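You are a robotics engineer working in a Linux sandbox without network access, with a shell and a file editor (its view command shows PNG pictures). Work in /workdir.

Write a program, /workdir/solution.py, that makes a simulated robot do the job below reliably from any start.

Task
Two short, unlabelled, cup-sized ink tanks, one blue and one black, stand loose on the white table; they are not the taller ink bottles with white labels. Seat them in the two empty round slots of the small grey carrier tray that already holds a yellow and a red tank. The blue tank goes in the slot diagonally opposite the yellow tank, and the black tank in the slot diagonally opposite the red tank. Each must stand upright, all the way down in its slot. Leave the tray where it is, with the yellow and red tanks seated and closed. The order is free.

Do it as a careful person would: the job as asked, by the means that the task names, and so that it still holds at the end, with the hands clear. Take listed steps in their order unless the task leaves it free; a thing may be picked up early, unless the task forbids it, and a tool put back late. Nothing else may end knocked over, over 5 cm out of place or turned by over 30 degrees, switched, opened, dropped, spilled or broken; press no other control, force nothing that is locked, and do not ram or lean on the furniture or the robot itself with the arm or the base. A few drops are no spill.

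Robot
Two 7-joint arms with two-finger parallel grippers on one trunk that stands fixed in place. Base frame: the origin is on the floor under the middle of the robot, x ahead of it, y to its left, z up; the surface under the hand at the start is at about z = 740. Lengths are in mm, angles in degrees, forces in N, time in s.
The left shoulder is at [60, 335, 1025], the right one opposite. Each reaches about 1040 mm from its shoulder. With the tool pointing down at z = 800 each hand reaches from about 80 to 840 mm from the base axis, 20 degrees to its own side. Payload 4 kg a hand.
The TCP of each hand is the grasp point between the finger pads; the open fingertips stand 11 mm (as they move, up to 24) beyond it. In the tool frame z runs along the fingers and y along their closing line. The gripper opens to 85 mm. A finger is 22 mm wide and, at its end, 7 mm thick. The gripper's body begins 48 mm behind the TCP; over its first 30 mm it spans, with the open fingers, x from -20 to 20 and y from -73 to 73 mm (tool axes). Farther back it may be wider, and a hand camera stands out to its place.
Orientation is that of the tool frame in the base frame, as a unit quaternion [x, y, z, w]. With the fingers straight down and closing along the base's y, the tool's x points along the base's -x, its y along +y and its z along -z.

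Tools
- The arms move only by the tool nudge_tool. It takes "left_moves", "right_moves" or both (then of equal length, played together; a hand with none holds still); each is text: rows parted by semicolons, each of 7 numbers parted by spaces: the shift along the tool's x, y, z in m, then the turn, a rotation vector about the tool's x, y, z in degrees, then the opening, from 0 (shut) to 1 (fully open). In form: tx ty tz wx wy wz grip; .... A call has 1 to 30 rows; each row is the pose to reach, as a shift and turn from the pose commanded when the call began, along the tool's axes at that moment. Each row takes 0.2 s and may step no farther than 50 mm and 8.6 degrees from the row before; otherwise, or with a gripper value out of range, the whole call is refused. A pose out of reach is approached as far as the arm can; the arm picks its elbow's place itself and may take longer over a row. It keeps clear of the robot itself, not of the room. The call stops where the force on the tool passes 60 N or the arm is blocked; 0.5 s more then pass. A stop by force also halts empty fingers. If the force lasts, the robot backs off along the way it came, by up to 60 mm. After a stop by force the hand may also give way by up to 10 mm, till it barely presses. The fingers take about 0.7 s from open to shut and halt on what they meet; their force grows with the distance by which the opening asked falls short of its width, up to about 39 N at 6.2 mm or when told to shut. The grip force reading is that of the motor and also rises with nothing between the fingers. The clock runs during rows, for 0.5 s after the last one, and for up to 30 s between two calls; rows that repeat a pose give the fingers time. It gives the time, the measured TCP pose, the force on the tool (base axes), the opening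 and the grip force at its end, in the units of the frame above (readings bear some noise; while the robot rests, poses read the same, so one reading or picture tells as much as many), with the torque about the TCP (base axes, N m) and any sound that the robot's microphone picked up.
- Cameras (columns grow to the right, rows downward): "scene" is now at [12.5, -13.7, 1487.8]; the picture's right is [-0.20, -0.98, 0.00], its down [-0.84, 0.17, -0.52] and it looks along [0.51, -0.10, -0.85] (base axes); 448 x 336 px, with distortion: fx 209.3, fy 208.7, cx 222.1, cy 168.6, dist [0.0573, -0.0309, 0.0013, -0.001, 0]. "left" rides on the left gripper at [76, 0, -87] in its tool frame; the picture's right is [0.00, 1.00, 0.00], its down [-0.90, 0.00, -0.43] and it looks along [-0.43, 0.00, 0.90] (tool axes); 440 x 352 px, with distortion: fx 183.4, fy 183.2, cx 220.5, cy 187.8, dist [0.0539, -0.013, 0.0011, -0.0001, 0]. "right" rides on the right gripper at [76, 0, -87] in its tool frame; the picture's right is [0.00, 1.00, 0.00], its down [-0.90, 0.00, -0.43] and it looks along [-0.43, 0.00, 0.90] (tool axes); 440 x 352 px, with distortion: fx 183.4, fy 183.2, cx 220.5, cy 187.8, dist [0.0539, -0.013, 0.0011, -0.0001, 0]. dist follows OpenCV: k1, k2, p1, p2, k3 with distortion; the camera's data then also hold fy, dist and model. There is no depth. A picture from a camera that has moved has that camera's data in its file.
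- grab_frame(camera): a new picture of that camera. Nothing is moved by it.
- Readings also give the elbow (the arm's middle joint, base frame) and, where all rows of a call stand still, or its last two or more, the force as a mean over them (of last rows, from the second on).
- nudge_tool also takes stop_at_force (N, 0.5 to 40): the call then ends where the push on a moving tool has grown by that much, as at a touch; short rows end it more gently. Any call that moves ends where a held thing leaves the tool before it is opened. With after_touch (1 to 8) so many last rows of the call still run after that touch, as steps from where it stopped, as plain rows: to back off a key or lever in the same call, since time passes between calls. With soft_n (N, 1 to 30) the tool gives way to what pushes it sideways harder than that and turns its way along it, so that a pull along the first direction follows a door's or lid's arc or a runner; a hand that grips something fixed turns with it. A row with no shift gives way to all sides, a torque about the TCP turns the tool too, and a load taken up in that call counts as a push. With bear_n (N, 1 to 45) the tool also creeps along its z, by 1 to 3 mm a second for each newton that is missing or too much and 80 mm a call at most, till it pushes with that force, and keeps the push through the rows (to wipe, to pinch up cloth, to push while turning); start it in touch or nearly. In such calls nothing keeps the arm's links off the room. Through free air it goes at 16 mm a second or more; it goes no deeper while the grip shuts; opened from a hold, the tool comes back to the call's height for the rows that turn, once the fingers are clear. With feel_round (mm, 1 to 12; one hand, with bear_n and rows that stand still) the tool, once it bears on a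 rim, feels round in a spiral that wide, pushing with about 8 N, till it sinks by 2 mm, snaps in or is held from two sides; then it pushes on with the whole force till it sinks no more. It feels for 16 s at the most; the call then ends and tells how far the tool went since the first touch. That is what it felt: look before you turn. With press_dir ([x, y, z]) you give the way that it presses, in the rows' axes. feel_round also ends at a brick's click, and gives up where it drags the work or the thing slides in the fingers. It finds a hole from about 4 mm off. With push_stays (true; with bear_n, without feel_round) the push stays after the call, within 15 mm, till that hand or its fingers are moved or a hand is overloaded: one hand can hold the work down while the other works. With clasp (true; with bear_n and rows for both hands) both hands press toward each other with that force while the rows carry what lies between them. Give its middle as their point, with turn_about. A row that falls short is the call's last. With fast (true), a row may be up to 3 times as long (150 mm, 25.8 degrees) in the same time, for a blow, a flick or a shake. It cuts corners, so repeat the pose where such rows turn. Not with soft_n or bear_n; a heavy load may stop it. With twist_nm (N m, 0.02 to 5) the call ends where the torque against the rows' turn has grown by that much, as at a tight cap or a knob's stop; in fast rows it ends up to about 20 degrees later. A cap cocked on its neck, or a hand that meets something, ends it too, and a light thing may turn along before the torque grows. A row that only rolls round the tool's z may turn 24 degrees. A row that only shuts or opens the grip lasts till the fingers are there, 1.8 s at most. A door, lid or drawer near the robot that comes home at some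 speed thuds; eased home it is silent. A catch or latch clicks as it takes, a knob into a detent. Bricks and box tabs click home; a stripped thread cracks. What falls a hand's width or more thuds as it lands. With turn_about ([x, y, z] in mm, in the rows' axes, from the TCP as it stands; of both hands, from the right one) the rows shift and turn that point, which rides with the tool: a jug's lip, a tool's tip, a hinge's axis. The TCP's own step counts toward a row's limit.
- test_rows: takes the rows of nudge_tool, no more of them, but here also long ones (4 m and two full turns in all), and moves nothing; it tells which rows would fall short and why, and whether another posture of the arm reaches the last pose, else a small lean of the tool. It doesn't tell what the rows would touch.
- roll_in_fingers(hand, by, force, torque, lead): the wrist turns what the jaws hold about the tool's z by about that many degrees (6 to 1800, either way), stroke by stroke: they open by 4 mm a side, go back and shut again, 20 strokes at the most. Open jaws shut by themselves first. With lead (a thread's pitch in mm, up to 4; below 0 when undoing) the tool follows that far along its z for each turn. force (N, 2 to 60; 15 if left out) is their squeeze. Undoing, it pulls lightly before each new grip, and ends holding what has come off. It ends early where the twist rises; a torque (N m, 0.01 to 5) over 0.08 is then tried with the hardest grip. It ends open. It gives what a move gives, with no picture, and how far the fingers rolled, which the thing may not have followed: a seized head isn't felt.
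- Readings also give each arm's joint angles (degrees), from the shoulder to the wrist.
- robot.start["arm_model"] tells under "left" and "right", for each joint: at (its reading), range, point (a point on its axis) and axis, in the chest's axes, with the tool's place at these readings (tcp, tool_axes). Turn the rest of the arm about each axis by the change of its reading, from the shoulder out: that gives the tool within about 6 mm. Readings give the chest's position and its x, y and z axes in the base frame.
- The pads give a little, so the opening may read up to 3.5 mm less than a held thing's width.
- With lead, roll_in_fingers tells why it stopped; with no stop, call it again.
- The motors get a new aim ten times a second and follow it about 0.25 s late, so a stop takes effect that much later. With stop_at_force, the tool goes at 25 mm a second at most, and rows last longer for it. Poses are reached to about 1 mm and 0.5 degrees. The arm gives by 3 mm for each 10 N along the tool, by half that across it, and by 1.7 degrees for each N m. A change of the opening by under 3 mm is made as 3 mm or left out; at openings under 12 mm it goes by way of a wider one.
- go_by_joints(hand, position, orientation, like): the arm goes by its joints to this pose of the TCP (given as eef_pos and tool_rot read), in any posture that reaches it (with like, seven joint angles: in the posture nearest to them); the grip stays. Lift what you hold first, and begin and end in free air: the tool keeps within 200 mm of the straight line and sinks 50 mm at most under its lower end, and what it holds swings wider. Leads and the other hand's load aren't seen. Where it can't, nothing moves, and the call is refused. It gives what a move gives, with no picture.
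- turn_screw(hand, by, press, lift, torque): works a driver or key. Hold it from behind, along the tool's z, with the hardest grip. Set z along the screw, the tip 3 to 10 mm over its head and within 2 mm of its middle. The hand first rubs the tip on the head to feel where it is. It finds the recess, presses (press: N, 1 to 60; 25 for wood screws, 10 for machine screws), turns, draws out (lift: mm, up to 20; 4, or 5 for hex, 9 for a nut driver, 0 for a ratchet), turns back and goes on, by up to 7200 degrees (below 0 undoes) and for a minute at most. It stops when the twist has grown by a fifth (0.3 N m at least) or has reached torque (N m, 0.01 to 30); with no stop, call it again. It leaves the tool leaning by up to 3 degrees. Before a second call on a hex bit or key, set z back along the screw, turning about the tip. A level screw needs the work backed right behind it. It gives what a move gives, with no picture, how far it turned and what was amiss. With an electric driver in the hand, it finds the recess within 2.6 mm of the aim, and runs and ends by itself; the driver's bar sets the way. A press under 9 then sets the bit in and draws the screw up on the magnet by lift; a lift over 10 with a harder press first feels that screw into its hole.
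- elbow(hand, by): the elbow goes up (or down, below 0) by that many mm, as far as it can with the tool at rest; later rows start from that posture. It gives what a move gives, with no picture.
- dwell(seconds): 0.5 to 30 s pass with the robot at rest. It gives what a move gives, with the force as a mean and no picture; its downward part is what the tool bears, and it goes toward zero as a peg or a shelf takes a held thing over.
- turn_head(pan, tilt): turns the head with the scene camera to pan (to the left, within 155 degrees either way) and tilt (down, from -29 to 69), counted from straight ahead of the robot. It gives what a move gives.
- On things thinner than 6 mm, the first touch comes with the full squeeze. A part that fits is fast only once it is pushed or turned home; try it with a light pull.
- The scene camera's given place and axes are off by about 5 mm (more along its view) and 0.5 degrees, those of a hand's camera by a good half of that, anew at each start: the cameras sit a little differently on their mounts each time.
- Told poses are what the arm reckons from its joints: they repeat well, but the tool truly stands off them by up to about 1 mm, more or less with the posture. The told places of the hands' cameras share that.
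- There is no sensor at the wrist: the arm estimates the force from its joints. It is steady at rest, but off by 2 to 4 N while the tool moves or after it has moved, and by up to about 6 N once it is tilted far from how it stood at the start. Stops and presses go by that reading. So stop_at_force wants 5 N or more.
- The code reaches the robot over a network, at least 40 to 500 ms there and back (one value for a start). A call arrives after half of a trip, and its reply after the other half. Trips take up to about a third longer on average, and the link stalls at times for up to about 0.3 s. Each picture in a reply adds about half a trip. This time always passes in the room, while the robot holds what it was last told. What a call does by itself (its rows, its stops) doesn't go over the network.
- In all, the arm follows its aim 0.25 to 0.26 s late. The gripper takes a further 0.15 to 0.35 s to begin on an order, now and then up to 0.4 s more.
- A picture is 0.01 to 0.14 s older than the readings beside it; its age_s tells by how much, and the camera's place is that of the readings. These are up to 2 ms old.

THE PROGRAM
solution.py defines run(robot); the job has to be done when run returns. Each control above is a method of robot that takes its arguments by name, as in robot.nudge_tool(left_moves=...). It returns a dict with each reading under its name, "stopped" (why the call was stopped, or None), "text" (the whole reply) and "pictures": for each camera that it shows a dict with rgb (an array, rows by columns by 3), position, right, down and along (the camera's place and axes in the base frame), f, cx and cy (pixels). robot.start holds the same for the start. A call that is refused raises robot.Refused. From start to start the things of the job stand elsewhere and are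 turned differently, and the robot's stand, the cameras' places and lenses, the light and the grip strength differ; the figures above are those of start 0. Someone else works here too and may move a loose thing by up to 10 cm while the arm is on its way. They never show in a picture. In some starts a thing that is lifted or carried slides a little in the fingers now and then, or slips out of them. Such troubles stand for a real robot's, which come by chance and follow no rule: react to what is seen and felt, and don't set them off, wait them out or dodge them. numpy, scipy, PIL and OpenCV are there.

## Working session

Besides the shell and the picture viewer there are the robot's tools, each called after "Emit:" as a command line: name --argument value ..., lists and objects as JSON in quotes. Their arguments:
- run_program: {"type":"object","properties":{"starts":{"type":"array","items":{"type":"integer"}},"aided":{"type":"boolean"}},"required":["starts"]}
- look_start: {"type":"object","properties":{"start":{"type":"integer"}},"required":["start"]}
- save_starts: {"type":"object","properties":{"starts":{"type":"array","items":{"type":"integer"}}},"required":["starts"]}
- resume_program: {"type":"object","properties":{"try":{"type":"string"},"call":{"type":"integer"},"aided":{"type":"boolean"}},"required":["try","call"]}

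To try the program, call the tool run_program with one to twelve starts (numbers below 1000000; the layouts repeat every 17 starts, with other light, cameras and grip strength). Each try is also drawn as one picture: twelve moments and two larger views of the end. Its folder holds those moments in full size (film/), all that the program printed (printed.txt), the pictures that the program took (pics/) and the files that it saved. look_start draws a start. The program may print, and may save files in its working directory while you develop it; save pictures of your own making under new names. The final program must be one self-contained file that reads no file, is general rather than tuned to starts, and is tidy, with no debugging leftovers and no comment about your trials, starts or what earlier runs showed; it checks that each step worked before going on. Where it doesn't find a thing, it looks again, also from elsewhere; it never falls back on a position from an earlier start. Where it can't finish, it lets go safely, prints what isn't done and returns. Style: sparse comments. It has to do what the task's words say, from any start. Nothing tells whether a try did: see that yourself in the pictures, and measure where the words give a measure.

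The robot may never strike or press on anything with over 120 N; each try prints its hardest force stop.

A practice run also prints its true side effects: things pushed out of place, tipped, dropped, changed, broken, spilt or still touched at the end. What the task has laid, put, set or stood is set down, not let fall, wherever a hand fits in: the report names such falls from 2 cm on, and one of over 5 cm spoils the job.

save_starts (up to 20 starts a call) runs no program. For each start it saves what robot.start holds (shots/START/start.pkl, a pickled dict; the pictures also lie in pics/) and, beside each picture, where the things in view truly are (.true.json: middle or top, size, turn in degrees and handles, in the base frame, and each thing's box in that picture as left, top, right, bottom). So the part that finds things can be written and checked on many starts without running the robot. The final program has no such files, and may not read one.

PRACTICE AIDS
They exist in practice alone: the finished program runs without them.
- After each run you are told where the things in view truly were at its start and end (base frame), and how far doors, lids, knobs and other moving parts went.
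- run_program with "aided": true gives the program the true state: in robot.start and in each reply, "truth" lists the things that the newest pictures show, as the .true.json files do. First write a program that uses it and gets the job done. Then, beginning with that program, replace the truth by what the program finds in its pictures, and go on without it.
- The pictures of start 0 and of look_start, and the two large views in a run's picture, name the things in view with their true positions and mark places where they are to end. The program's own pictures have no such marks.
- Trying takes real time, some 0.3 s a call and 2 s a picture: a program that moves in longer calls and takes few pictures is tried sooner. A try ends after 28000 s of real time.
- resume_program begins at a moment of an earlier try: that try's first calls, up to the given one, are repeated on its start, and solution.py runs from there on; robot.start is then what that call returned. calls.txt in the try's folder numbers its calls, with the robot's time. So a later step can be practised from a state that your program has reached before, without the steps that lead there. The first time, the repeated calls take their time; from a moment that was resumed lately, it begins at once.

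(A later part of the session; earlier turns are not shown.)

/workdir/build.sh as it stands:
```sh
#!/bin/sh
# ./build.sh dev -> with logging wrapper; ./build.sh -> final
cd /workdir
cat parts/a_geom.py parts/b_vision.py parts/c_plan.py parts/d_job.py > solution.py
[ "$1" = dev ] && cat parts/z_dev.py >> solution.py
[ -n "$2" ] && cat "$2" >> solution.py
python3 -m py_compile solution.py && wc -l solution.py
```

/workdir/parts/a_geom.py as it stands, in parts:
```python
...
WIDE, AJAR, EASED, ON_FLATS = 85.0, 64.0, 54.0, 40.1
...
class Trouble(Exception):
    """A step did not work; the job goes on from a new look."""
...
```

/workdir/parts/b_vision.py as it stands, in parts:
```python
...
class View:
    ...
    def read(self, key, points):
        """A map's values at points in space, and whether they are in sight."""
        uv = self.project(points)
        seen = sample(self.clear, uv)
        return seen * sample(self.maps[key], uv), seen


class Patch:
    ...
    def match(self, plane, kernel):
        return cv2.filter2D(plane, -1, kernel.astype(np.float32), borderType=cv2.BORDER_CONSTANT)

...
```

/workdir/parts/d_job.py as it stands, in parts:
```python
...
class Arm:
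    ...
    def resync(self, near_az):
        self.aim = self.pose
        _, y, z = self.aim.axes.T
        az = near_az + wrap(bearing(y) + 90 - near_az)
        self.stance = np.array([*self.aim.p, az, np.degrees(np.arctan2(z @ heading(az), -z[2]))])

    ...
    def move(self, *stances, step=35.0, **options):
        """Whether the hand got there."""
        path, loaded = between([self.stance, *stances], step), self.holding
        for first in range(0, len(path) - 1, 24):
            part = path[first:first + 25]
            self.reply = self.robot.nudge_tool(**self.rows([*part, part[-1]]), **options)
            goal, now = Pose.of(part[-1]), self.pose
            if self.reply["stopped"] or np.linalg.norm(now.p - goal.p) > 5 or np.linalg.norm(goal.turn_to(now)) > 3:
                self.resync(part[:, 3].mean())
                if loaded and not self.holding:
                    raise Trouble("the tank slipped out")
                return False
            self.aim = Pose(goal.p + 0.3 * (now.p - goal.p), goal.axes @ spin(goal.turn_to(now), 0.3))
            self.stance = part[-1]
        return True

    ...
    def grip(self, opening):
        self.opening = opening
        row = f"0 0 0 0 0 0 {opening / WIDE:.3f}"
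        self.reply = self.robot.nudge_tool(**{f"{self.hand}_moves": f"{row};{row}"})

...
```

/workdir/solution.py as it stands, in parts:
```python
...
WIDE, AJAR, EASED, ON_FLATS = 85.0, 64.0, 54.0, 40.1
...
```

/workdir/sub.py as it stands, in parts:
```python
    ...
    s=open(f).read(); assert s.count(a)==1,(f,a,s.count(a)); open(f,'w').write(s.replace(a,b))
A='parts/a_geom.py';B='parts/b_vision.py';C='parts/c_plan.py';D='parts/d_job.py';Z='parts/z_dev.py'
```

```bash
cd /workdir && python3 - <<'EOF'
import re
p='parts/d_job.py'
s=open(p).read()
old='''                self.resync(part[:, 3].mean())
                if loaded and not self.holding:
                    raise Trouble("the tank slipped out")
                return False
'''
new='''                if loaded and "left the tool" in str(self.reply["stopped"]):
                    self.grip(AJAR)
                self.resync(part[:, 3].mean())
                if loaded and not self.holding:
                    raise Trouble("the tank slipped out")
                return False
'''
assert old in s
open('/tmp/d_job_new.py','w').write(s.replace(old,new))
EOF
grep -h "left the tool" runs/0{2,3}*/full.txt | cut -c1-170 | head -40; grep -n "AJAR\b.*=\|EASED.*=\|WIDE.*=" parts/a_geom.py | head
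```

```text
    #79 157.0 l 6 [ 740.3 -185.2  825.2] F [ 0.3 -0.6 -0.1] w 19.9 q [ 30  68   0  46 -36  37  57] e [ 400  141 1185] stopped in row 6 (left hand): the held thing left th
    #102 210.7 l 4 [740.2 249.9 804.7] F [ 3.4 -0.6  1.5] w 0.0 q [ -1  51 -14  82  26  24 158] e [ 385  340 1292] stopped in row 4 (left hand): the held thing left the t
    #285 543.7 r 4 [ 751.  -189.9  799.9] F [ 1.4 -0.4  2.2] w 26.9 q [ 24  68  13  40   8  71 -86] e [ 418 -177 1185] stopped in row 4 (right hand): the held thing left 
    #317 600.1 r 7 [ 733.9 -181.   833.3] F [ 1.2 -1.   1.4] w 0.0 q [-14  60 -18  70 -40  48 104] e [ 411 -425 1237] stopped in row 4 (right hand): the held thing left t
    #336 638.7 r 4 [ 743.7 -170.7  805. ] F [-1.  -1.6  3.9] w 0.0 q [  9  65  20  48 -46  72 -80] e [ 439 -275 1199] stopped in row 4 (right hand): the held thing left t
    #337 639.9 r 6 [ 743.2 -170.5  841.8] F [ 0.1 -0.3 -0.2] w 0.0 q [  9  63  20  46 -45  75 -82] e [ 431 -276 1215] stopped in row 4 (right hand): the held thing left t
    #622 1086.0 r 6 [869.9   2.5 847.4] F [-0.6  0.1 -0.3] w 17.9 q [ 10  69 -15  42 -21  33  51] e [ 448 -268 1175] stopped in row 6 (right hand): the held thing left th
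    #1078 1831.8 r 3 [613.2 241.4 826.4] F [ 0.9  2.1 -0.1] w 0.0 q [ 33  58 -16  75 -19   5  40] e [ 363 -143 1249] stopped in row 3 (right hand): the held thing left th
    #151 266.4 r 6 [ 645.  -273.7  822.7] F [-1.1  1.7  2. ] w 32.0 q [ 10  41   2 122  -7 -29   1] e [ 335 -290 1341] stopped in row 6 (right hand): the held thing left 
    #152 267.1 r 26 [ 644.7 -273.4  822.3] F [-2.1  1.4  2.9] w 0.0 q [  9  41   2 122  -7 -29   1] e [ 335 -290 1341] stopped in row 2 (right hand): the held thing left 
    #200 370.2 r 7 [ 646.8 -419.5  801.9] F [1.  1.5 1.1] w 0.0 q [ -32   64  -50   65 -138  -71  101] e [ 376 -534 1213] stopped in row 6 (right hand): the held thing le
27:WIDE, AJAR, EASED, ON_FLATS = 85.0, 64.0, 54.0, 40.1
```

```bash
cd /workdir && cat > /tmp/mv.py <<'EOF'
import glob,re,ast,numpy as np
for f in sorted(glob.glob('runs/*/full.txt')):
    last={}; gripped=False; out=[]
    for l in open(f):
        m=re.match(r'\s+#(\d+) [\d.]+ [lr] \d+ \[\s*([-\d.]+)\s+([-\d.]+)\s+([-\d.]+)\]',l)
        if m and float(m.group(4))<845: gripped=True
        m=re.match(r'\s+#(\d+) pic \d+ (\[.*\])',l)
        if m:
            try: T=ast.literal_eval(m.group(2))
            except Exception: continue
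            for t in T:
                c,p=t[0],np.array(t[1])
                if c in last and np.linalg.norm(p-last[c])>8 and not gripped: out.append((m.group(1),c,last[c],p))
                last[c]=p
        if gripped: break
    if out: print(f,out)
EOF
python3 /tmp/mv.py; ls -d runs/*/full.txt | wc -l; grep -l "has been moved\|not where it was\|not between" runs/*/printed.txt | head -30
```

```text
119
runs/010_start13/printed.txt
runs/017_start4/printed.txt
runs/018_start40/printed.txt
runs/018_start45/printed.txt
runs/020_start2/printed.txt
runs/020_start5/printed.txt
runs/021_start41/printed.txt
runs/022_start46/printed.txt
runs/027_start72/printed.txt
runs/027_start73/printed.txt
runs/027_start74/printed.txt
runs/027_start76/printed.txt
```

```bash
cd /workdir && cat > /tmp/mv2.py <<'EOF'
import glob,re,ast,numpy as np
for f in sorted(glob.glob('runs/0[12]*/full.txt')):
    last={}; closed={}; out=[]
    for l in open(f):
        m=re.match(r'\s+#(\d+) [\d.]+ [lr] \d+ \[\s*([-\d.]+)\s+([-\d.]+)\s+([-\d.]+)\].* w ([\d.]+)',l)
        if m:
            p=np.array([float(m.group(i)) for i in (2,3,4)]); w=float(m.group(5))
            for c in last:
                if w<50 and p[2]<900 and np.linalg.norm(p[:2]-last[c][:2])<90: closed[c]=True
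        m=re.match(r'\s+#(\d+) pic \d+ (\[.*\])',l)
        if m:
            try: T=ast.literal_eval(m.group(2))
            except Exception: continue
            for t in T:
                c,p=t[0],np.array(t[1])
                if c in last and np.linalg.norm(p-last[c])>8 and not closed.get(c): out.append((m.group(1),c,last[c].tolist(),p.tolist()))
                if c not in last or np.linalg.norm(p-last[c])>0: closed[c]=False
                last[c]=p
    if out: print(f,out[:3])
EOF
python3 /tmp/mv2.py | cut -c1-260 | head -40; for r in 010_start13 020_start2 020_start5 022_start46; do echo $r; grep "has been moved\|not where it was\|not between" runs/$r/printed.txt | head -3; done
```

```text
runs/012_start3/full.txt [('54', 'blue', [719.0, -86.0, 782.0], [736.0, -65.0, 797.0])]
runs/022_start0/full.txt [('84', 'blue', [747.0, -102.0, 802.0], [761.0, -87.0, 802.0]), ('98', 'blue', [747.0, -102.0, 801.0], [760.0, -86.0, 802.0]), ('124', 'blue', [774.0, -70.0, 801.0], [721.0, -135.0, 782.0])]
runs/022_start12/full.txt [('89', 'blue', [835.0, -66.0, 800.0], [846.0, -53.0, 801.0]), ('117', 'blue', [873.0, -22.0, 801.0], [820.0, -89.0, 782.0]), ('248', 'black', [828.0, -21.0, 801.0], [769.0, -80.0, 782.0])]
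runs/022_start45/full.txt [('122', 'blue', [875.0, -71.0, 801.0], [823.0, -134.0, 782.0]), ('286', 'black', [789.0, -112.0, 801.0], [802.0, -100.0, 801.0]), ('290', 'black', [816.0, -85.0, 801.0], [831.0, -70.0, 801.0])]
runs/022_start46/full.txt [('75', 'blue', [873.0, -21.0, 801.0], [837.0, -65.0, 782.0]), ('109', 'blue', [849.0, -50.0, 801.0], [862.0, -35.0, 802.0]), ('121', 'blue', [875.0, -20.0, 803.0], [820.0, -85.0, 782.0])]
runs/022_start7/full.txt [('65', 'blue', [797.0, -2.0, 801.0], [810.0, 13.0, 801.0]), ('105', 'blue', [785.0, -16.0, 801.0], [798.0, -2.0, 802.0]), ('119', 'blue', [824.0, 29.0, 801.0], [770.0, -36.0, 782.0])]
runs/023_start41/full.txt [('151', 'black', [751.0, 5.0, 797.0], [763.0, 16.0, 797.0]), ('321', 'blue', [766.0, -37.0, 782.0], [778.0, -20.0, 797.0]), ('325', 'blue', [788.0, -10.0, 797.0], [798.0, 2.0, 797.0])]
runs/023_start45/full.txt [('70', 'blue', [852.0, -98.0, 797.0], [862.0, -85.0, 797.0]), ('125', 'black', [805.0, -96.0, 797.0], [816.0, -84.0, 796.0]), ('293', 'black', [794.0, -107.0, 798.0], [804.0, -96.0, 797.0])]
runs/024_start48/full.txt [('151', 'black', [816.0, -33.0, 797.0], [828.0, -21.0, 797.0])]
runs/024_start52/full.txt [('94', 'blue', [790.0, -111.0, 798.0], [801.0, -99.0, 798.0]), ('96', 'blue', [801.0, -99.0, 798.0], [812.0, -86.0, 798.0])]
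runs/024_start54/full.txt [('201', 'black', [716.0, -34.0, 797.0], [727.0, -22.0, 797.0])]
runs/024_start59/full.txt [('81', 'blue', [740.0, -110.0, 797.0], [750.0, -98.0, 798.0]), ('85', 'blue', [761.0, -85.0, 797.0], [772.0, -72.0, 797.0]), ('151', 'black', [682.0, -118.0, 797.0], [692.0, -108.0, 797.0])]
runs/025_start52/full.txt [('107', 'blue', [543.0, 117.0, 782.0], [543.0, 118.0, 811.0]), ('233', 'black', [733.0, -117.0, 797.0], [744.0, -107.0, 797.0]), ('388', 'blue', [768.0, -138.0, 812.0], [769.0, -138.0, 782.0])]
runs/025_start54/full.txt [('111', 'black', [711.0, -269.0, 812.0], [730.0, -203.0, 811.0])]
runs/025_start56/full.txt [('96', 'blue', [691.0, 174.0, 836.0], [641.0, 138.0, 833.0]), ('98', 'blue', [641.0, 138.0, 833.0], [676.0, 83.0, 833.0]), ('158', 'blue', [850.0, -98.0, 797.0], [862.0, -85.0, 797.0])]
runs/025_start57/full.txt [('121', 'blue', [651.0, 298.0, 837.0], [662.0, 245.0, 836.0]), ('131', 'blue', [751.0, 50.0, 836.0], [785.0, 6.0, 836.0]), ('299', 'blue', [862.0, 15.0, 797.0], [873.0, 28.0, 798.0])]
runs/026_start60/full.txt [('69', 'blue', [772.0, -78.0, 811.0], [819.0, -87.0, 811.0]), ('132', 'black', [756.0, 51.0, 811.0], [741.0, 19.0, 811.0])]
runs/026_start61/full.txt [('117', 'black', [776.0, -272.0, 811.0], [774.0, -224.0, 811.0]), ('123', 'black', [769.0, -130.0, 811.0], [768.0, -82.0, 811.0]), ('136', 'black', [816.0, -34.0, 797.0], [829.0, -22.0, 797.0])]
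runs/026_start62/full.txt [('65', 'blue', [773.0, -92.0, 812.0], [818.0, -138.0, 811.0]), ('127', 'black', [768.0, -132.0, 811.0], [768.0, -132.0, 782.0])]
runs/026_start63/full.txt [('51', 'blue', [654.0, 20.0, 812.0], [695.0, -7.0, 811.0]), ('57', 'blue', [778.0, -60.0, 812.0], [818.0, -87.0, 811.0]), ('66', 'blue', [831.0, -72.0, 797.0], [840.0, -61.0, 797.0])]
runs/026_start64/full.txt [('160', 'black', [711.0, -121.0, 812.0], [717.0, -82.0, 811.0])]
runs/026_start65/full.txt [('53', 'blue', [616.0, 147.0, 811.0], [619.0, 111.0, 811.0])]
runs/026_start66/full.txt [('81', 'blue', [729.0, 288.0, 811.0], [694.0, 237.0, 811.0]), ('168', 'black', [764.0, -35.0, 797.0], [776.0, -23.0, 797.0])]
runs/026_start67/full.txt [('78', 'blue', [750.0, -48.0, 797.0], [761.0, -35.0, 797.0]), ('146', 'black', [667.0, -83.0, 811.0], [668.0, -81.0, 782.0])]
runs/026_start68/full.txt [('69', 'blue', [581.0, -27.0, 812.0], [627.0, -65.0, 811.0]), ('145', 'black', [564.0, -167.0, 812.0], [617.0, -150.0, 811.0])]
runs/026_start69/full.txt [('146', 'black', [600.0, -72.0, 782.0], [600.0, -73.0, 811.0])]
runs/026_start71/full.txt [('101', 'blue', [741.0, -60.0, 797.0], [751.0, -49.0, 797.0]), ('105', 'blue', [762.0, -35.0, 798.0], [773.0, -22.0, 797.0])]
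runs/027_start72/full.txt [('70', 'blue', [532.0, -9.0, 812.0], [579.0, -28.0, 812.0])]
runs/027_start73/full.txt [('74', 'black', [749.0, -105.0, 811.0], [698.0, -126.0, 812.0]), ('132', 'blue', [795.0, 244.0, 782.0], [796.0, 247.0, 836.0]), ('142', 'blue', [678.0, 85.0, 837.0], [712.0, 30.0, 837.0])]
runs/027_start74/full.txt [('76', 'black', [706.0, -54.0, 811.0], [680.0, -10.0, 811.0]), ('160', 'blue', [683.0, 394.0, 781.0], [683.0, 393.0, 811.0]), ('202', 'blue', [779.0, 12.0, 837.0], [818.0, -38.0, 836.0])]
runs/027_start76/full.txt [('114', 'blue', [533.0, 77.0, 811.0], [570.0, 35.0, 811.0]), ('116', 'blue', [570.0, 35.0, 811.0], [607.0, -8.0, 811.0]), ('135', 'blue', [750.0, -98.0, 797.0], [761.0, -85.0, 797.0])]
runs/028_start11/full.txt [('86', 'blue', [673.0, 142.0, 811.0], [668.0, 80.0, 811.0]), ('96', 'blue', [766.0, -105.0, 810.0], [819.0, -136.0, 810.0]), ('105', 'blue', [831.0, -122.0, 797.0], [840.0, -112.0, 797.0])]
runs/028_start14/full.txt [('179', 'black', [635.0, -228.0, 812.0], [669.0, -192.0, 811.0])]
runs/028_start3/full.txt [('85', 'blue', [686.0, -95.0, 811.0], [718.0, -87.0, 811.0]), ('96', 'blue', [740.0, -60.0, 797.0], [751.0, -48.0, 797.0]), ('184', 'black', [661.0, -214.0, 806.0], [664.0, -148.0, 807.0])]
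runs/028_start8/full.txt [('131', 'blue', [582.0, 12.0, 812.0], [616.0, -25.0, 811.0]), ('133', 'blue', [616.0, -25.0, 811.0], [649.0, -62.0, 812.0]), ('135', 'blue', [649.0, -62.0, 812.0], [684.0, -100.0, 812.0])]
010_start13
219s Trying again: the black tank has been moved
250s Trying again: the black tank has been moved
279s Trying again: the black tank has been moved
020_start2
300s Trying again: the black tank has been moved
020_start5
499s Trying again: the black tank has been moved
022_start46
217s Trying again: the tray is not where it was
```

```bash
cd /workdir && sed -i 's/and not closed.get(c): out/and not closed.get(c) and p[2]<784 and last[c][2]<784: out/; s/runs\/0\[12\]\*/runs\/*/' /tmp/mv2.py && python3 /tmp/mv2.py | cut -c1-260 | head -20; echo ---; cp /tmp/d_job_new.py parts/d_job.py; sed -n 52,74p parts/d_job.py; cat parts/a_geom.py | sed -n 1,60p
```

```text
---
        return "short" not in self.robot.test_rows(**self.rows(path))["text"]

    def move(self, *stances, step=35.0, **options):
        """Whether the hand got there."""
        path, loaded = between([self.stance, *stances], step), self.holding
        for first in range(0, len(path) - 1, 24):
            part = path[first:first + 25]
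            self.reply = self.robot.nudge_tool(**self.rows([*part, part[-1]]), **options)
            goal, now = Pose.of(part[-1]), self.pose
            if self.reply["stopped"] or np.linalg.norm(now.p - goal.p) > 5 or np.linalg.norm(goal.turn_to(now)) > 3:
                if loaded and "left the tool" in str(self.reply["stopped"]):
                    self.grip(AJAR)
                self.resync(part[:, 3].mean())
                if loaded and not self.holding:
                    raise Trouble("the tank slipped out")
                return False
            self.aim = Pose(goal.p + 0.3 * (now.p - goal.p), goal.axes @ spin(goal.turn_to(now), 0.3))
            self.stance = part[-1]
        return True

    def go(self, *stances, **options):
        if self.move(*stances, **options):
            return
"""Seat the loose blue and black ink tanks in the carrier tray. Units: mm, degrees, N."""
from contextlib import suppress
from dataclasses import dataclass, replace
from itertools import product

import cv2
import numpy as np
from scipy import ndimage
from scipy.spatial.transform import Rotation

TABLE = 740.0
FARTHEST, WRIST = 900.0, 310.0
UP = np.array([0.0, 0.0, 1.0])
SIDE = {"left": 1.0, "right": -1.0}
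COLOURS = ("blue", "black")

# Tanks and slots are rounded squares in section. Heights count from the foot.
TANK_RADIUS, TANK_SHOULDER, TANK_HEIGHT, LYING_AXIS = 22.0, 68.0, 83.0, 20.5
INK_HALF, INK_HEIGHT, INK_POWER = 18.8, 56.5, 2.45
SLOT_PITCH, SLOT_HALF, SLOT_POWER = 45.0, 22.0, 2.78
SLOT_FLOOR, SLOT_RIM = 3.0, 5.7

# A stance is (x, y, z, az, tilt): the fingers lean from the vertical toward az by tilt, close
# level, and have the camera on the side of az. az is not wrapped, so it tells the wrist's twist.
RISE = np.array([0.0, 0.0, 1.0, 0.0, 0.0])
TILT, GRIP_HEIGHT, SHALLOW, DEEP = 45.0, 52.0, 16.5, 10.0
WIDE, AJAR, EASED, ON_FLATS = 85.0, 64.0, 54.0, 40.1
TRAVEL, STANDOFF = TABLE + 135, 85.0
TIP_AHEAD, TIP_BELOW = 9.8, 25.3  # the lowest edge of the shut fingers, from the TCP at TILT


class Trouble(Exception):
    """A step did not work; the job goes on from a new look."""


class Blocked(Trouble):
    """The hand did not get where it was sent."""


def heading(az):
    a = np.radians(az)
    return np.stack([np.cos(a), np.sin(a), 0 * a], -1)


def bearing(v):
    return np.degrees(np.arctan2(v[..., 1], v[..., 0]))


def wrap(angle, period=360.0):
    return (angle + period / 2) % period - period / 2


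def spin(axis, angle):
    return Rotation.from_rotvec(np.asarray(axis) * angle, degrees=True).as_matrix()


def apart(a, b):
    return np.linalg.norm(a[..., :2] - b[..., :2], axis=-1)
```

```bash
cd /workdir && python3 - <<'EOF'
p='parts/d_job.py'
s=open(p).read()
s=s.replace('''str(self.reply["stopped"]):
                    self.grip(AJAR)''','''str(self.reply["stopped"]):
                    self.grip(EASED)''')
open(p,'w').write(s)
EOF
./build.sh && diff solution.py final_v1.py; cp solution.py final_v2.py
```

```text
1227 solution.py
806,807d805
<                 if loaded and "left the tool" in str(self.reply["stopped"]):
<                     self.grip(EASED)
```

Emit:
run_program --starts '[112,113,114,115,116,117,118,119,120,121,122,123]'

```text
start 112: the program ran to its end; ended at 314 s after 168 calls; force stops 0; side effects: none; picture: runs/032_start112/film.png
truly, at the start (base frame, mm): sealed cyan ink tank middle [734.0, 219.0, 782.0], turned 68.0 degrees; cyan tank seat top [873.0, -22.0, 743.0], turned -90.0 degrees; sealed black ink tank middle [775.0, -270.0, 782.0], turned 81.0 degrees; black tank seat top [828.0, -22.0, 743.0], turned -90.0 degrees; ink tube middle [876.0, 148.0, 821.0]
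truly, at the end (base frame, mm): sealed cyan ink tank middle [873.0, -22.0, 785.0], turned 94.0 degrees; cyan tank seat top [873.0, -22.0, 743.0], turned -90.0 degrees; sealed black ink tank middle [828.0, -22.0, 785.0], turned 166.0 degrees; black tank seat top [828.0, -22.0, 743.0], turned -90.0 degrees
truly, parts that move: mouse button slides from 0 (shut) to 1 (open) mm: -0 at the start, -0 to -0 on the way, -0 at the end; computer power button slides from 0 (shut) to 2 (open) mm: -0 at the start, -0 to -0 on the way, -0 at the end; control panel turns from 0 (shut) to 72 (open) degrees: 57 at the start, 57 to 57 on the way, 57 at the end; output tray slides from 0 (shut) to 160 (open) mm: 160 at the start, 160 to 160 on the way, 160 at the end; start key slides from 0 (shut) to 1 (open) mm: -0 at the start, -0 to -0 on the way, -0 at the end; stop key slides from 0 (shut) to 1 (open) mm: -0 at the start, -0 to -0 on the way, -0 at the end; feed key slides from 0 (shut) to 1 (open) mm: -0 at the start, -0 to -0 on the way, -0 at the end; ink key slides from 0 (shut) to 1 (open) mm: -0 at the start, -0 to -0 on the way, -0 at the end
The blue tank is seated.
The black tank is seated.

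start 113: the program ran to its end; ended at 263 s after 161 calls; force stops 0; side effects: none; picture: runs/032_start113/film.png
truly, at the start (base frame, mm): sealed cyan ink tank middle [623.0, 115.0, 782.0], turned 17.0 degrees; cyan tank seat top [873.0, -72.0, 743.0], turned -90.0 degrees; sealed black ink tank middle [630.0, -277.0, 782.0], turned -90.0 degrees; black tank seat top [828.0, -72.0, 743.0], turned -90.0 degrees
truly, at the end (base frame, mm): sealed cyan ink tank middle [873.0, -72.0, 785.0], turned 8.0 degrees; cyan tank seat top [873.0, -72.0, 743.0], turned -90.0 degrees; sealed black ink tank middle [828.0, -71.0, 785.0], turned -86.0 degrees; black tank seat top [828.0, -72.0, 743.0], turned -90.0 degrees
truly, parts that move: spray bottle trigger turns from 0 (shut) to 20 (open) degrees: -0 at the start, -0 to -0 on the way, -0 at the end; mouse button slides from 0 (shut) to 1 (open) mm: -0 at the start, -0 to -0 on the way, -0 at the end; computer power button slides from 0 (shut) to 2 (open) mm: -0 at the start, -0 to -0 on the way, -0 at the end; control panel turns from 0 (shut) to 72 (open) degrees: 57 at the start, 57 to 57 on the way, 57 at the end; output tray slides from 0 (shut) to 160 (open) mm: 160 at the start, 160 to 160 on the way, 160 at the end
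The blue tank is seated.
The black tank is seated.

start 114: the program ran to its end; ended at 525 s after 315 calls; force stops 0; side effects: none; picture: runs/032_start114/film.png
truly, at the start (base frame, mm): sealed cyan ink tank middle [654.0, 20.0, 782.0], turned 167.0 degrees; cyan tank seat top [873.0, -22.0, 743.0], turned -90.0 degrees; sealed black ink tank middle [575.0, -55.0, 782.0], turned 168.0 degrees; black tank seat top [828.0, -22.0, 743.0], turned -90.0 degrees; yellow tank stopper middle [827.0, 22.0, 825.0], turned -90.0 degrees; air filter middle [839.0, 12.0, 830.0], turned -90.0 degrees; ink tube middle [876.0, 148.0, 821.0]; yellow ink tank middle [827.0, 22.0, 782.0], turned -90.0 degrees; air filter middle [861.0, 12.0, 830.0], turned -90.0 degrees; magenta tank stopper middle [873.0, 22.0, 825.0], turned -90.0 degrees
truly, at the end (base frame, mm): sealed cyan ink tank middle [873.0, -22.0, 785.0], turned -177.0 degrees; cyan tank seat top [873.0, -22.0, 743.0], turned -90.0 degrees; sealed black ink tank middle [828.0, -22.0, 785.0], turned 180.0 degrees; black tank seat top [828.0, -22.0, 743.0], turned -90.0 degrees
truly, parts that move: mouse button slides from 0 (shut) to 1 (open) mm: -0 at the start, -0 to -0 on the way, -0 at the end; computer power button slides from 0 (shut) to 2 (open) mm: -0 at the start, -0 to -0 on the way, -0 at the end
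Trying again: the tank slipped
Trying again: the tank slipped
Trying again: the tank slipped
Trying again: the tank slipped
Trying again: the tank slipped
The blue tank is seated.
The black tank is seated.

start 115: the program ran to its end; ended at 359 s after 229 calls; force stops 0; side effects: none; picture: runs/032_start115/film.png
truly, at the start (base frame, mm): sealed cyan ink tank middle [749.0, 89.0, 782.0], turned 122.0 degrees; cyan tank seat top [822.0, -22.0, 743.0], turned -90.0 degrees; sealed black ink tank middle [682.0, -154.0, 782.0], turned 134.0 degrees; black tank seat top [777.0, -22.0, 743.0], turned -90.0 degrees; yellow tank stopper middle [777.0, 22.0, 825.0], turned -90.0 degrees; yellow ink tank middle [777.0, 22.0, 782.0], turned -90.0 degrees; air filter middle [811.0, 12.0, 830.0], turned -90.0 degrees; magenta tank stopper middle [823.0, 22.0, 825.0], turned -90.0 degrees; ink tube middle [866.0, 136.0, 799.0]; magenta ink tank middle [823.0, 22.0, 782.0], turned -90.0 degrees; ink tank holder middle [800.0, 0.0, 746.0], turned -90.0 degrees; funnel middle [825.0, -265.0, 769.0], turned -70.0 degrees
truly, at the end (base frame, mm): sealed cyan ink tank middle [823.0, -22.0, 785.0], turned 164.0 degrees; cyan tank seat top [823.0, -22.0, 743.0], turned -90.0 degrees; sealed black ink tank middle [778.0, -21.0, 785.0], turned 179.0 degrees; black tank seat top [778.0, -22.0, 743.0], turned -90.0 degrees
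truly, parts that move: control panel turns from 0 (shut) to 72 (open) degrees: 57 at the start, 57 to 57 on the way, 57 at the end; computer power button slides from 0 (shut) to 2 (open) mm: -0 at the start, -0 to -0 on the way, -0 at the end; mouse button slides from 0 (shut) to 1 (open) mm: -0 at the start, -0 to -0 on the way, -0 at the end; output tray slides from 0 (shut) to 160 (open) mm: 160 at the start, 160 to 160 on the way, 160 at the end; start key slides from 0 (shut) to 1 (open) mm: -0 at the start, -0 to -0 on the way, -0 at the end; stop key slides from 0 (shut) to 1 (open) mm: -0 at the start, -0 to -0 on the way, -0 at the end
Trying again: the tank slipped
The blue tank is seated.
The black tank is seated.

start 116: the program ran to its end; ended at 252 s after 164 calls; force stops 0; side effects: none; picture: runs/032_start116/film.png
truly, at the start (base frame, mm): sealed cyan ink tank middle [616.0, 147.0, 782.0], turned 138.0 degrees; cyan tank seat top [873.0, -22.0, 743.0], turned -90.0 degrees; sealed black ink tank middle [652.0, -284.0, 782.0], turned -140.0 degrees; black tank seat top [828.0, -22.0, 743.0], turned -90.0 degrees; yellow tank stopper middle [827.0, 22.0, 825.0], turned -90.0 degrees; ink tube middle [876.0, 148.0, 821.0]; air filter middle [839.0, 12.0, 830.0], turned -90.0 degrees; yellow ink tank middle [827.0, 22.0, 782.0], turned -90.0 degrees; air filter middle [861.0, 12.0, 830.0], turned -90.0 degrees; magenta tank stopper middle [873.0, 22.0, 825.0], turned -90.0 degrees
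truly, at the end (base frame, mm): sealed cyan ink tank middle [873.0, -22.0, 785.0], turned -177.0 degrees; sealed black ink tank middle [828.0, -22.0, 785.0], turned -92.0 degrees; black tank seat top [828.0, -22.0, 743.0], turned -90.0 degrees
truly, parts that move: mouse button slides from 0 (shut) to 1 (open) mm: -0 at the start, -0 to -0 on the way, -0 at the end; control panel turns from 0 (shut) to 72 (open) degrees: 57 at the start, 57 to 57 on the way, 57 at the end; computer power button slides from 0 (shut) to 2 (open) mm: -0 at the start, -0 to -0 on the way, -0 at the end; escape key slides from 0 (shut) to 2 (open) mm: -0 at the start, -0 to -0 on the way, -0 at the end
The blue tank is seated.
The black tank is seated.

start 117: the program ran to its end; ended at 316 s after 164 calls; force stops 0; side effects: none; picture: runs/032_start117/film.png
truly, at the start (base frame, mm): sealed cyan ink tank middle [729.0, 287.0, 782.0], turned 4.0 degrees; cyan tank seat top [823.0, -22.0, 743.0], turned -90.0 degrees; sealed black ink tank middle [594.0, -38.0, 782.0], turned -31.0 degrees; black tank seat top [778.0, -22.0, 743.0], turned -90.0 degrees; ink tube middle [826.0, 148.0, 821.0]
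truly, at the end (base frame, mm): sealed cyan ink tank middle [823.0, -22.0, 785.0], turned 13.0 degrees; cyan tank seat top [823.0, -22.0, 743.0], turned -90.0 degrees; sealed black ink tank middle [778.0, -22.0, 785.0], turned -1.0 degrees; black tank seat top [778.0, -22.0, 743.0], turned -90.0 degrees; spray bottle trigger middle [805.0, 636.0, 965.0], turned to -0.0 degrees (shut 0.0, open 20.0)
truly, parts that move: spray bottle trigger turns from 0 (shut) to 20 (open) degrees: -0 at the start, -0 to -0 on the way, -0 at the end; control panel turns from 0 (shut) to 72 (open) degrees: 57 at the start, 57 to 57 on the way, 57 at the end; computer power button slides from 0 (shut) to 2 (open) mm: -0 at the start, -0 to -0 on the way, -0 at the end; mouse button slides from 0 (shut) to 1 (open) mm: -0 at the start, -0 to -0 on the way, -0 at the end; output tray slides from 0 (shut) to 160 (open) mm: 160 at the start, 160 to 160 on the way, 160 at the end; stop key slides from 0 (shut) to 1 (open) mm: -0 at the start, -0 to -0 on the way, -0 at the end; scan key slides from 0 (shut) to 1 (open) mm: -0 at the start, -0 to -0 on the way, -0 at the end; back key slides from 0 (shut) to 1 (open) mm: -0 at the start, -0 to -0 on the way, -0 at the end
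The blue tank is seated.
The black tank is seated.

start 118: the program ran to its end; ended at 287 s after 167 calls; force stops 0; side effects: none; picture: runs/032_start118/film.png
truly, at the start (base frame, mm): sealed cyan ink tank middle [583.0, 59.0, 782.0], turned -13.0 degrees; cyan tank seat top [773.0, -22.0, 743.0], turned -90.0 degrees; sealed black ink tank middle [647.0, -9.0, 782.0], turned -168.0 degrees; black tank seat top [728.0, -22.0, 743.0], turned -90.0 degrees; ink tube middle [776.0, 148.0, 821.0]; funnel middle [775.0, -265.0, 769.0], turned -70.0 degrees; yellow ink tank middle [727.0, 22.0, 782.0], turned -90.0 degrees; magenta ink tank middle [773.0, 22.0, 782.0], turned -90.0 degrees; ink tank holder middle [750.0, 0.0, 746.0], turned -90.0 degrees; waste ink beaker middle [770.0, -465.0, 778.0], turned -90.0 degrees
truly, at the end (base frame, mm): sealed cyan ink tank middle [772.0, -22.0, 785.0], turned -2.0 degrees; cyan tank seat top [772.0, -22.0, 743.0], turned -90.0 degrees; sealed black ink tank middle [728.0, -22.0, 785.0], turned -179.0 degrees; black tank seat top [727.0, -22.0, 743.0], turned -90.0 degrees; spray bottle trigger middle [755.0, 637.0, 965.0], turned to -0.0 degrees (shut 0.0, open 20.0); spray bottle middle [755.0, 600.0, 875.0], turned -90.0 degrees; waste ink beaker middle [770.0, -465.0, 778.0], turned -90.0 degrees; index card middle [650.0, 700.0, 740.0], turned -5.0 degrees
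truly, parts that move: spray bottle trigger turns from 0 (shut) to 20 (open) degrees: -0 at the start, -0 to -0 on the way, -0 at the end; control panel turns from 0 (shut) to 72 (open) degrees: 57 at the start, 57 to 57 on the way, 57 at the end; output tray slides from 0 (shut) to 160 (open) mm: 160 at the start, 160 to 160 on the way, 160 at the end; computer power button slides from 0 (shut) to 2 (open) mm: -0 at the start, -0 to -0 on the way, -0 at the end; mouse button slides from 0 (shut) to 1 (open) mm: -0 at the start, -0 to -0 on the way, -0 at the end
The blue tank is seated.
The black tank is seated.

start 119: the program ran to its end; ended at 412 s after 222 calls; force stops 0; side effects: none; picture: runs/032_start119/film.png
truly, at the start (base frame, mm): sealed cyan ink tank middle [578.0, 43.0, 782.0], turned 93.0 degrees; cyan tank seat top [772.0, -72.0, 743.0], turned -90.0 degrees; sealed black ink tank middle [564.0, -167.0, 782.0], turned 131.0 degrees; black tank seat top [727.0, -72.0, 743.0], turned -90.0 degrees; yellow ink tank middle [727.0, -28.0, 782.0], turned -90.0 degrees; funnel middle [775.0, -315.0, 769.0], turned -70.0 degrees; magenta tank stopper middle [773.0, -28.0, 825.0], turned -90.0 degrees; ink tank holder middle [750.0, -50.0, 746.0], turned -90.0 degrees; magenta ink tank middle [773.0, -28.0, 782.0], turned -90.0 degrees; ink tube middle [776.0, 98.0, 821.0]
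truly, at the end (base frame, mm): sealed cyan ink tank middle [773.0, -72.0, 785.0], turned 96.0 degrees; cyan tank seat top [772.0, -72.0, 743.0], turned -90.0 degrees; sealed black ink tank middle [728.0, -72.0, 785.0], turned 174.0 degrees; black tank seat top [727.0, -72.0, 743.0], turned -90.0 degrees; spray bottle trigger middle [755.0, 587.0, 965.0], turned to -0.0 degrees (shut 0.0, open 20.0); spray bottle middle [755.0, 550.0, 875.0], turned -90.0 degrees; index card middle [650.0, 650.0, 740.0], turned -5.0 degrees; waste ink beaker middle [770.0, -515.0, 778.0], turned -90.0 degrees; funnel middle [775.0, -315.0, 769.0], turned -70.0 degrees
truly, parts that move: spray bottle trigger turns from 0 (shut) to 20 (open) degrees: -0 at the start, -0 to -0 on the way, -0 at the end; control panel turns from 0 (shut) to 72 (open) degrees: 57 at the start, 57 to 57 on the way, 57 at the end; output tray slides from 0 (shut) to 160 (open) mm: 160 at the start, 160 to 160 on the way, 160 at the end; computer power button slides from 0 (shut) to 2 (open) mm: -0 at the start, -0 to -0 on the way, -0 at the end; mouse button slides from 0 (shut) to 1 (open) mm: -0 at the start, -0 to -0 on the way, -0 at the end; escape key slides from 0 (shut) to 2 (open) mm: -0 at the start, -0 to -0 on the way, -0 at the end
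Trying again: the tank slipped
The blue tank is seated.
The black tank is seated.

start 120: the program ran to its end; ended at 397 s after 236 calls; force stops 0; side effects: none; picture: runs/032_start120/film.png
truly, at the start (base frame, mm): sealed cyan ink tank middle [543.0, 117.0, 782.0], turned -86.0 degrees; cyan tank seat top [822.0, -72.0, 743.0], turned -90.0 degrees; sealed black ink tank middle [665.0, -137.0, 782.0], turned 23.0 degrees; black tank seat top [777.0, -72.0, 743.0], turned -90.0 degrees; yellow tank stopper middle [777.0, -28.0, 825.0], turned -90.0 degrees; ink tube middle [826.0, 98.0, 821.0]; air filter middle [811.0, -38.0, 830.0], turned -90.0 degrees; yellow ink tank middle [777.0, -28.0, 782.0], turned -90.0 degrees; magenta tank stopper middle [823.0, -28.0, 825.0], turned -90.0 degrees; magenta ink tank middle [823.0, -28.0, 782.0], turned -90.0 degrees; ink tank holder middle [800.0, -50.0, 746.0], turned -90.0 degrees; funnel middle [825.0, -315.0, 769.0], turned -70.0 degrees
truly, at the end (base frame, mm): sealed cyan ink tank middle [823.0, -72.0, 785.0], turned -81.0 degrees; cyan tank seat top [823.0, -72.0, 743.0], turned -90.0 degrees; sealed black ink tank middle [778.0, -72.0, 785.0], turned 95.0 degrees; black tank seat top [778.0, -72.0, 743.0], turned -90.0 degrees; spray bottle trigger middle [805.0, 586.0, 965.0], turned to -0.0 degrees (shut 0.0, open 20.0); spray bottle middle [805.0, 550.0, 875.0], turned -90.0 degrees; index card middle [700.0, 650.0, 740.0], turned -5.0 degrees
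truly, parts that move: spray bottle trigger turns from 0 (shut) to 20 (open) degrees: -0 at the start, -0 to -0 on the way, -0 at the end; control panel turns from 0 (shut) to 72 (open) degrees: 57 at the start, 57 to 57 on the way, 57 at the end; computer power button slides from 0 (shut) to 2 (open) mm: -0 at the start, -0 to -0 on the way, -0 at the end; mouse button slides from 0 (shut) to 1 (open) mm: -0 at the start, -0 to -0 on the way, -0 at the end
Trying again: the tank slipped
Trying again: the tank slipped
The blue tank is seated.
The black tank is seated.

start 121: the program ran to its end; ended at 290 s after 167 calls; force stops 0; side effects: none; picture: runs/032_start121/film.png
truly, at the start (base frame, mm): sealed cyan ink tank middle [677.0, -65.0, 782.0], turned 76.0 degrees; cyan tank seat top [823.0, -22.0, 743.0], turned -90.0 degrees; sealed black ink tank middle [519.0, -179.0, 782.0], turned -82.0 degrees; black tank seat top [778.0, -22.0, 743.0], turned -90.0 degrees; yellow tank stopper middle [777.0, 22.0, 825.0], turned -90.0 degrees; air filter middle [789.0, 12.0, 830.0], turned -90.0 degrees; funnel middle [825.0, -265.0, 769.0], turned -70.0 degrees
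truly, at the end (base frame, mm): sealed cyan ink tank middle [823.0, -22.0, 785.0], turned 97.0 degrees; sealed black ink tank middle [779.0, -22.0, 785.0], turned 1.0 degrees; black tank seat top [778.0, -22.0, 743.0], turned -90.0 degrees; spray bottle trigger middle [805.0, 636.0, 965.0], turned to -0.0 degrees (shut 0.0, open 20.0)
truly, parts that move: spray bottle trigger turns from 0 (shut) to 20 (open) degrees: -0 at the start, -0 to -0 on the way, -0 at the end; control panel turns from 0 (shut) to 72 (open) degrees: 57 at the start, 57 to 57 on the way, 57 at the end; computer power button slides from 0 (shut) to 2 (open) mm: -0 at the start, -0 to -0 on the way, -0 at the end; mouse button slides from 0 (shut) to 1 (open) mm: -0 at the start, -0 to -0 on the way, -0 at the end; escape key slides from 0 (shut) to 2 (open) mm: -0 at the start, -0 to -0 on the way, -0 at the end
The blue tank is seated.
The black tank is seated.

start 122: the program ran to its end; ended at 308 s after 176 calls; force stops 0; side effects: none; picture: runs/032_start122/film.png
truly, at the start (base frame, mm): sealed cyan ink tank middle [599.0, -82.0, 782.0], turned -86.0 degrees; cyan tank seat top [773.0, -22.0, 743.0], turned -90.0 degrees; sealed black ink tank middle [690.0, -334.0, 782.0], turned -66.0 degrees; black tank seat top [728.0, -22.0, 743.0], turned -90.0 degrees; funnel middle [775.0, -265.0, 769.0], turned -70.0 degrees; waste ink beaker middle [770.0, -465.0, 778.0], turned -90.0 degrees; yellow tank stopper middle [727.0, 22.0, 825.0], turned -90.0 degrees; air filter middle [739.0, 12.0, 830.0], turned -90.0 degrees; air filter middle [761.0, 12.0, 830.0], turned -90.0 degrees; yellow ink tank middle [727.0, 22.0, 782.0], turned -90.0 degrees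; magenta tank stopper middle [773.0, 22.0, 825.0], turned -90.0 degrees; ink tube middle [776.0, 148.0, 821.0]; magenta bottle cap middle [915.0, -389.0, 858.0], turned -84.0 degrees; magenta ink tank middle [773.0, 22.0, 782.0], turned -90.0 degrees; cyan ink bottle middle [909.0, -327.0, 801.0], turned -92.0 degrees; ink tank holder middle [750.0, 0.0, 746.0], turned -90.0 degrees
truly, at the end (base frame, mm): sealed cyan ink tank middle [773.0, -22.0, 785.0], turned -77.0 degrees; cyan tank seat top [773.0, -22.0, 743.0], turned -90.0 degrees; sealed black ink tank middle [728.0, -22.0, 785.0], turned -10.0 degrees; black tank seat top [728.0, -22.0, 743.0], turned -90.0 degrees; spray bottle middle [755.0, 600.0, 875.0], turned -90.0 degrees; waste ink beaker middle [770.0, -465.0, 778.0], turned -90.0 degrees; index card middle [650.0, 700.0, 740.0], turned -5.0 degrees
truly, parts that move: control panel turns from 0 (shut) to 72 (open) degrees: 57 at the start, 57 to 57 on the way, 57 at the end; output tray slides from 0 (shut) to 160 (open) mm: 160 at the start, 160 to 160 on the way, 160 at the end; computer power button slides from 0 (shut) to 2 (open) mm: -0 at the start, -0 to -0 on the way, -0 at the end; mouse button slides from 0 (shut) to 1 (open) mm: -0 at the start, -0 to -0 on the way, -0 at the end
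The blue tank is seated.
The black tank is seated.

start 123: the program ran to its end; ended at 303 s after 172 calls; force stops 0; side effects: none; picture: runs/032_start123/film.png
truly, at the start (base frame, mm): sealed cyan ink tank middle [531.0, -9.0, 782.0], turned -131.0 degrees; cyan tank seat top [773.0, -22.0, 743.0], turned -90.0 degrees; sealed black ink tank middle [573.0, 61.0, 782.0], turned 135.0 degrees; black tank seat top [728.0, -22.0, 743.0], turned -90.0 degrees; funnel middle [775.0, -265.0, 769.0], turned -70.0 degrees; yellow tank stopper middle [727.0, 22.0, 825.0], turned -90.0 degrees; yellow ink tank middle [727.0, 22.0, 782.0], turned -90.0 degrees; magenta tank stopper middle [773.0, 22.0, 825.0], turned -90.0 degrees; ink tank holder middle [750.0, 0.0, 746.0], turned -90.0 degrees; waste ink beaker middle [770.0, -465.0, 778.0], turned -90.0 degrees; magenta ink tank middle [773.0, 22.0, 782.0], turned -90.0 degrees; ink tube middle [776.0, 148.0, 821.0]
truly, at the end (base frame, mm): sealed cyan ink tank middle [772.0, -23.0, 785.0], turned -88.0 degrees; cyan tank seat top [773.0, -22.0, 743.0], turned -90.0 degrees; sealed black ink tank middle [728.0, -22.0, 785.0], turned 173.0 degrees; black tank seat top [728.0, -22.0, 743.0], turned -90.0 degrees; spray bottle trigger middle [755.0, 637.0, 965.0], turned to -0.0 degrees (shut 0.0, open 20.0); spray bottle middle [755.0, 600.0, 875.0], turned -90.0 degrees; waste ink beaker middle [770.0, -465.0, 778.0], turned -90.0 degrees; index card middle [650.0, 700.0, 740.0], turned -5.0 degrees
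truly, parts that move: spray bottle trigger turns from 0 (shut) to 20 (open) degrees: -0 at the start, -0 to -0 on the way, -0 at the end; control panel turns from 0 (shut) to 72 (open) degrees: 57 at the start, 57 to 57 on the way, 57 at the end; output tray slides from 0 (shut) to 160 (open) mm: 160 at the start, 160 to 160 on the way, 160 at the end; computer power button slides from 0 (shut) to 2 (open) mm: -0 at the start, -0 to -0 on the way, -0 at the end; mouse button slides from 0 (shut) to 1 (open) mm: -0 at the start, -0 to -0 on the way, -0 at the end
The blue tank is seated.
The black tank is seated.
```

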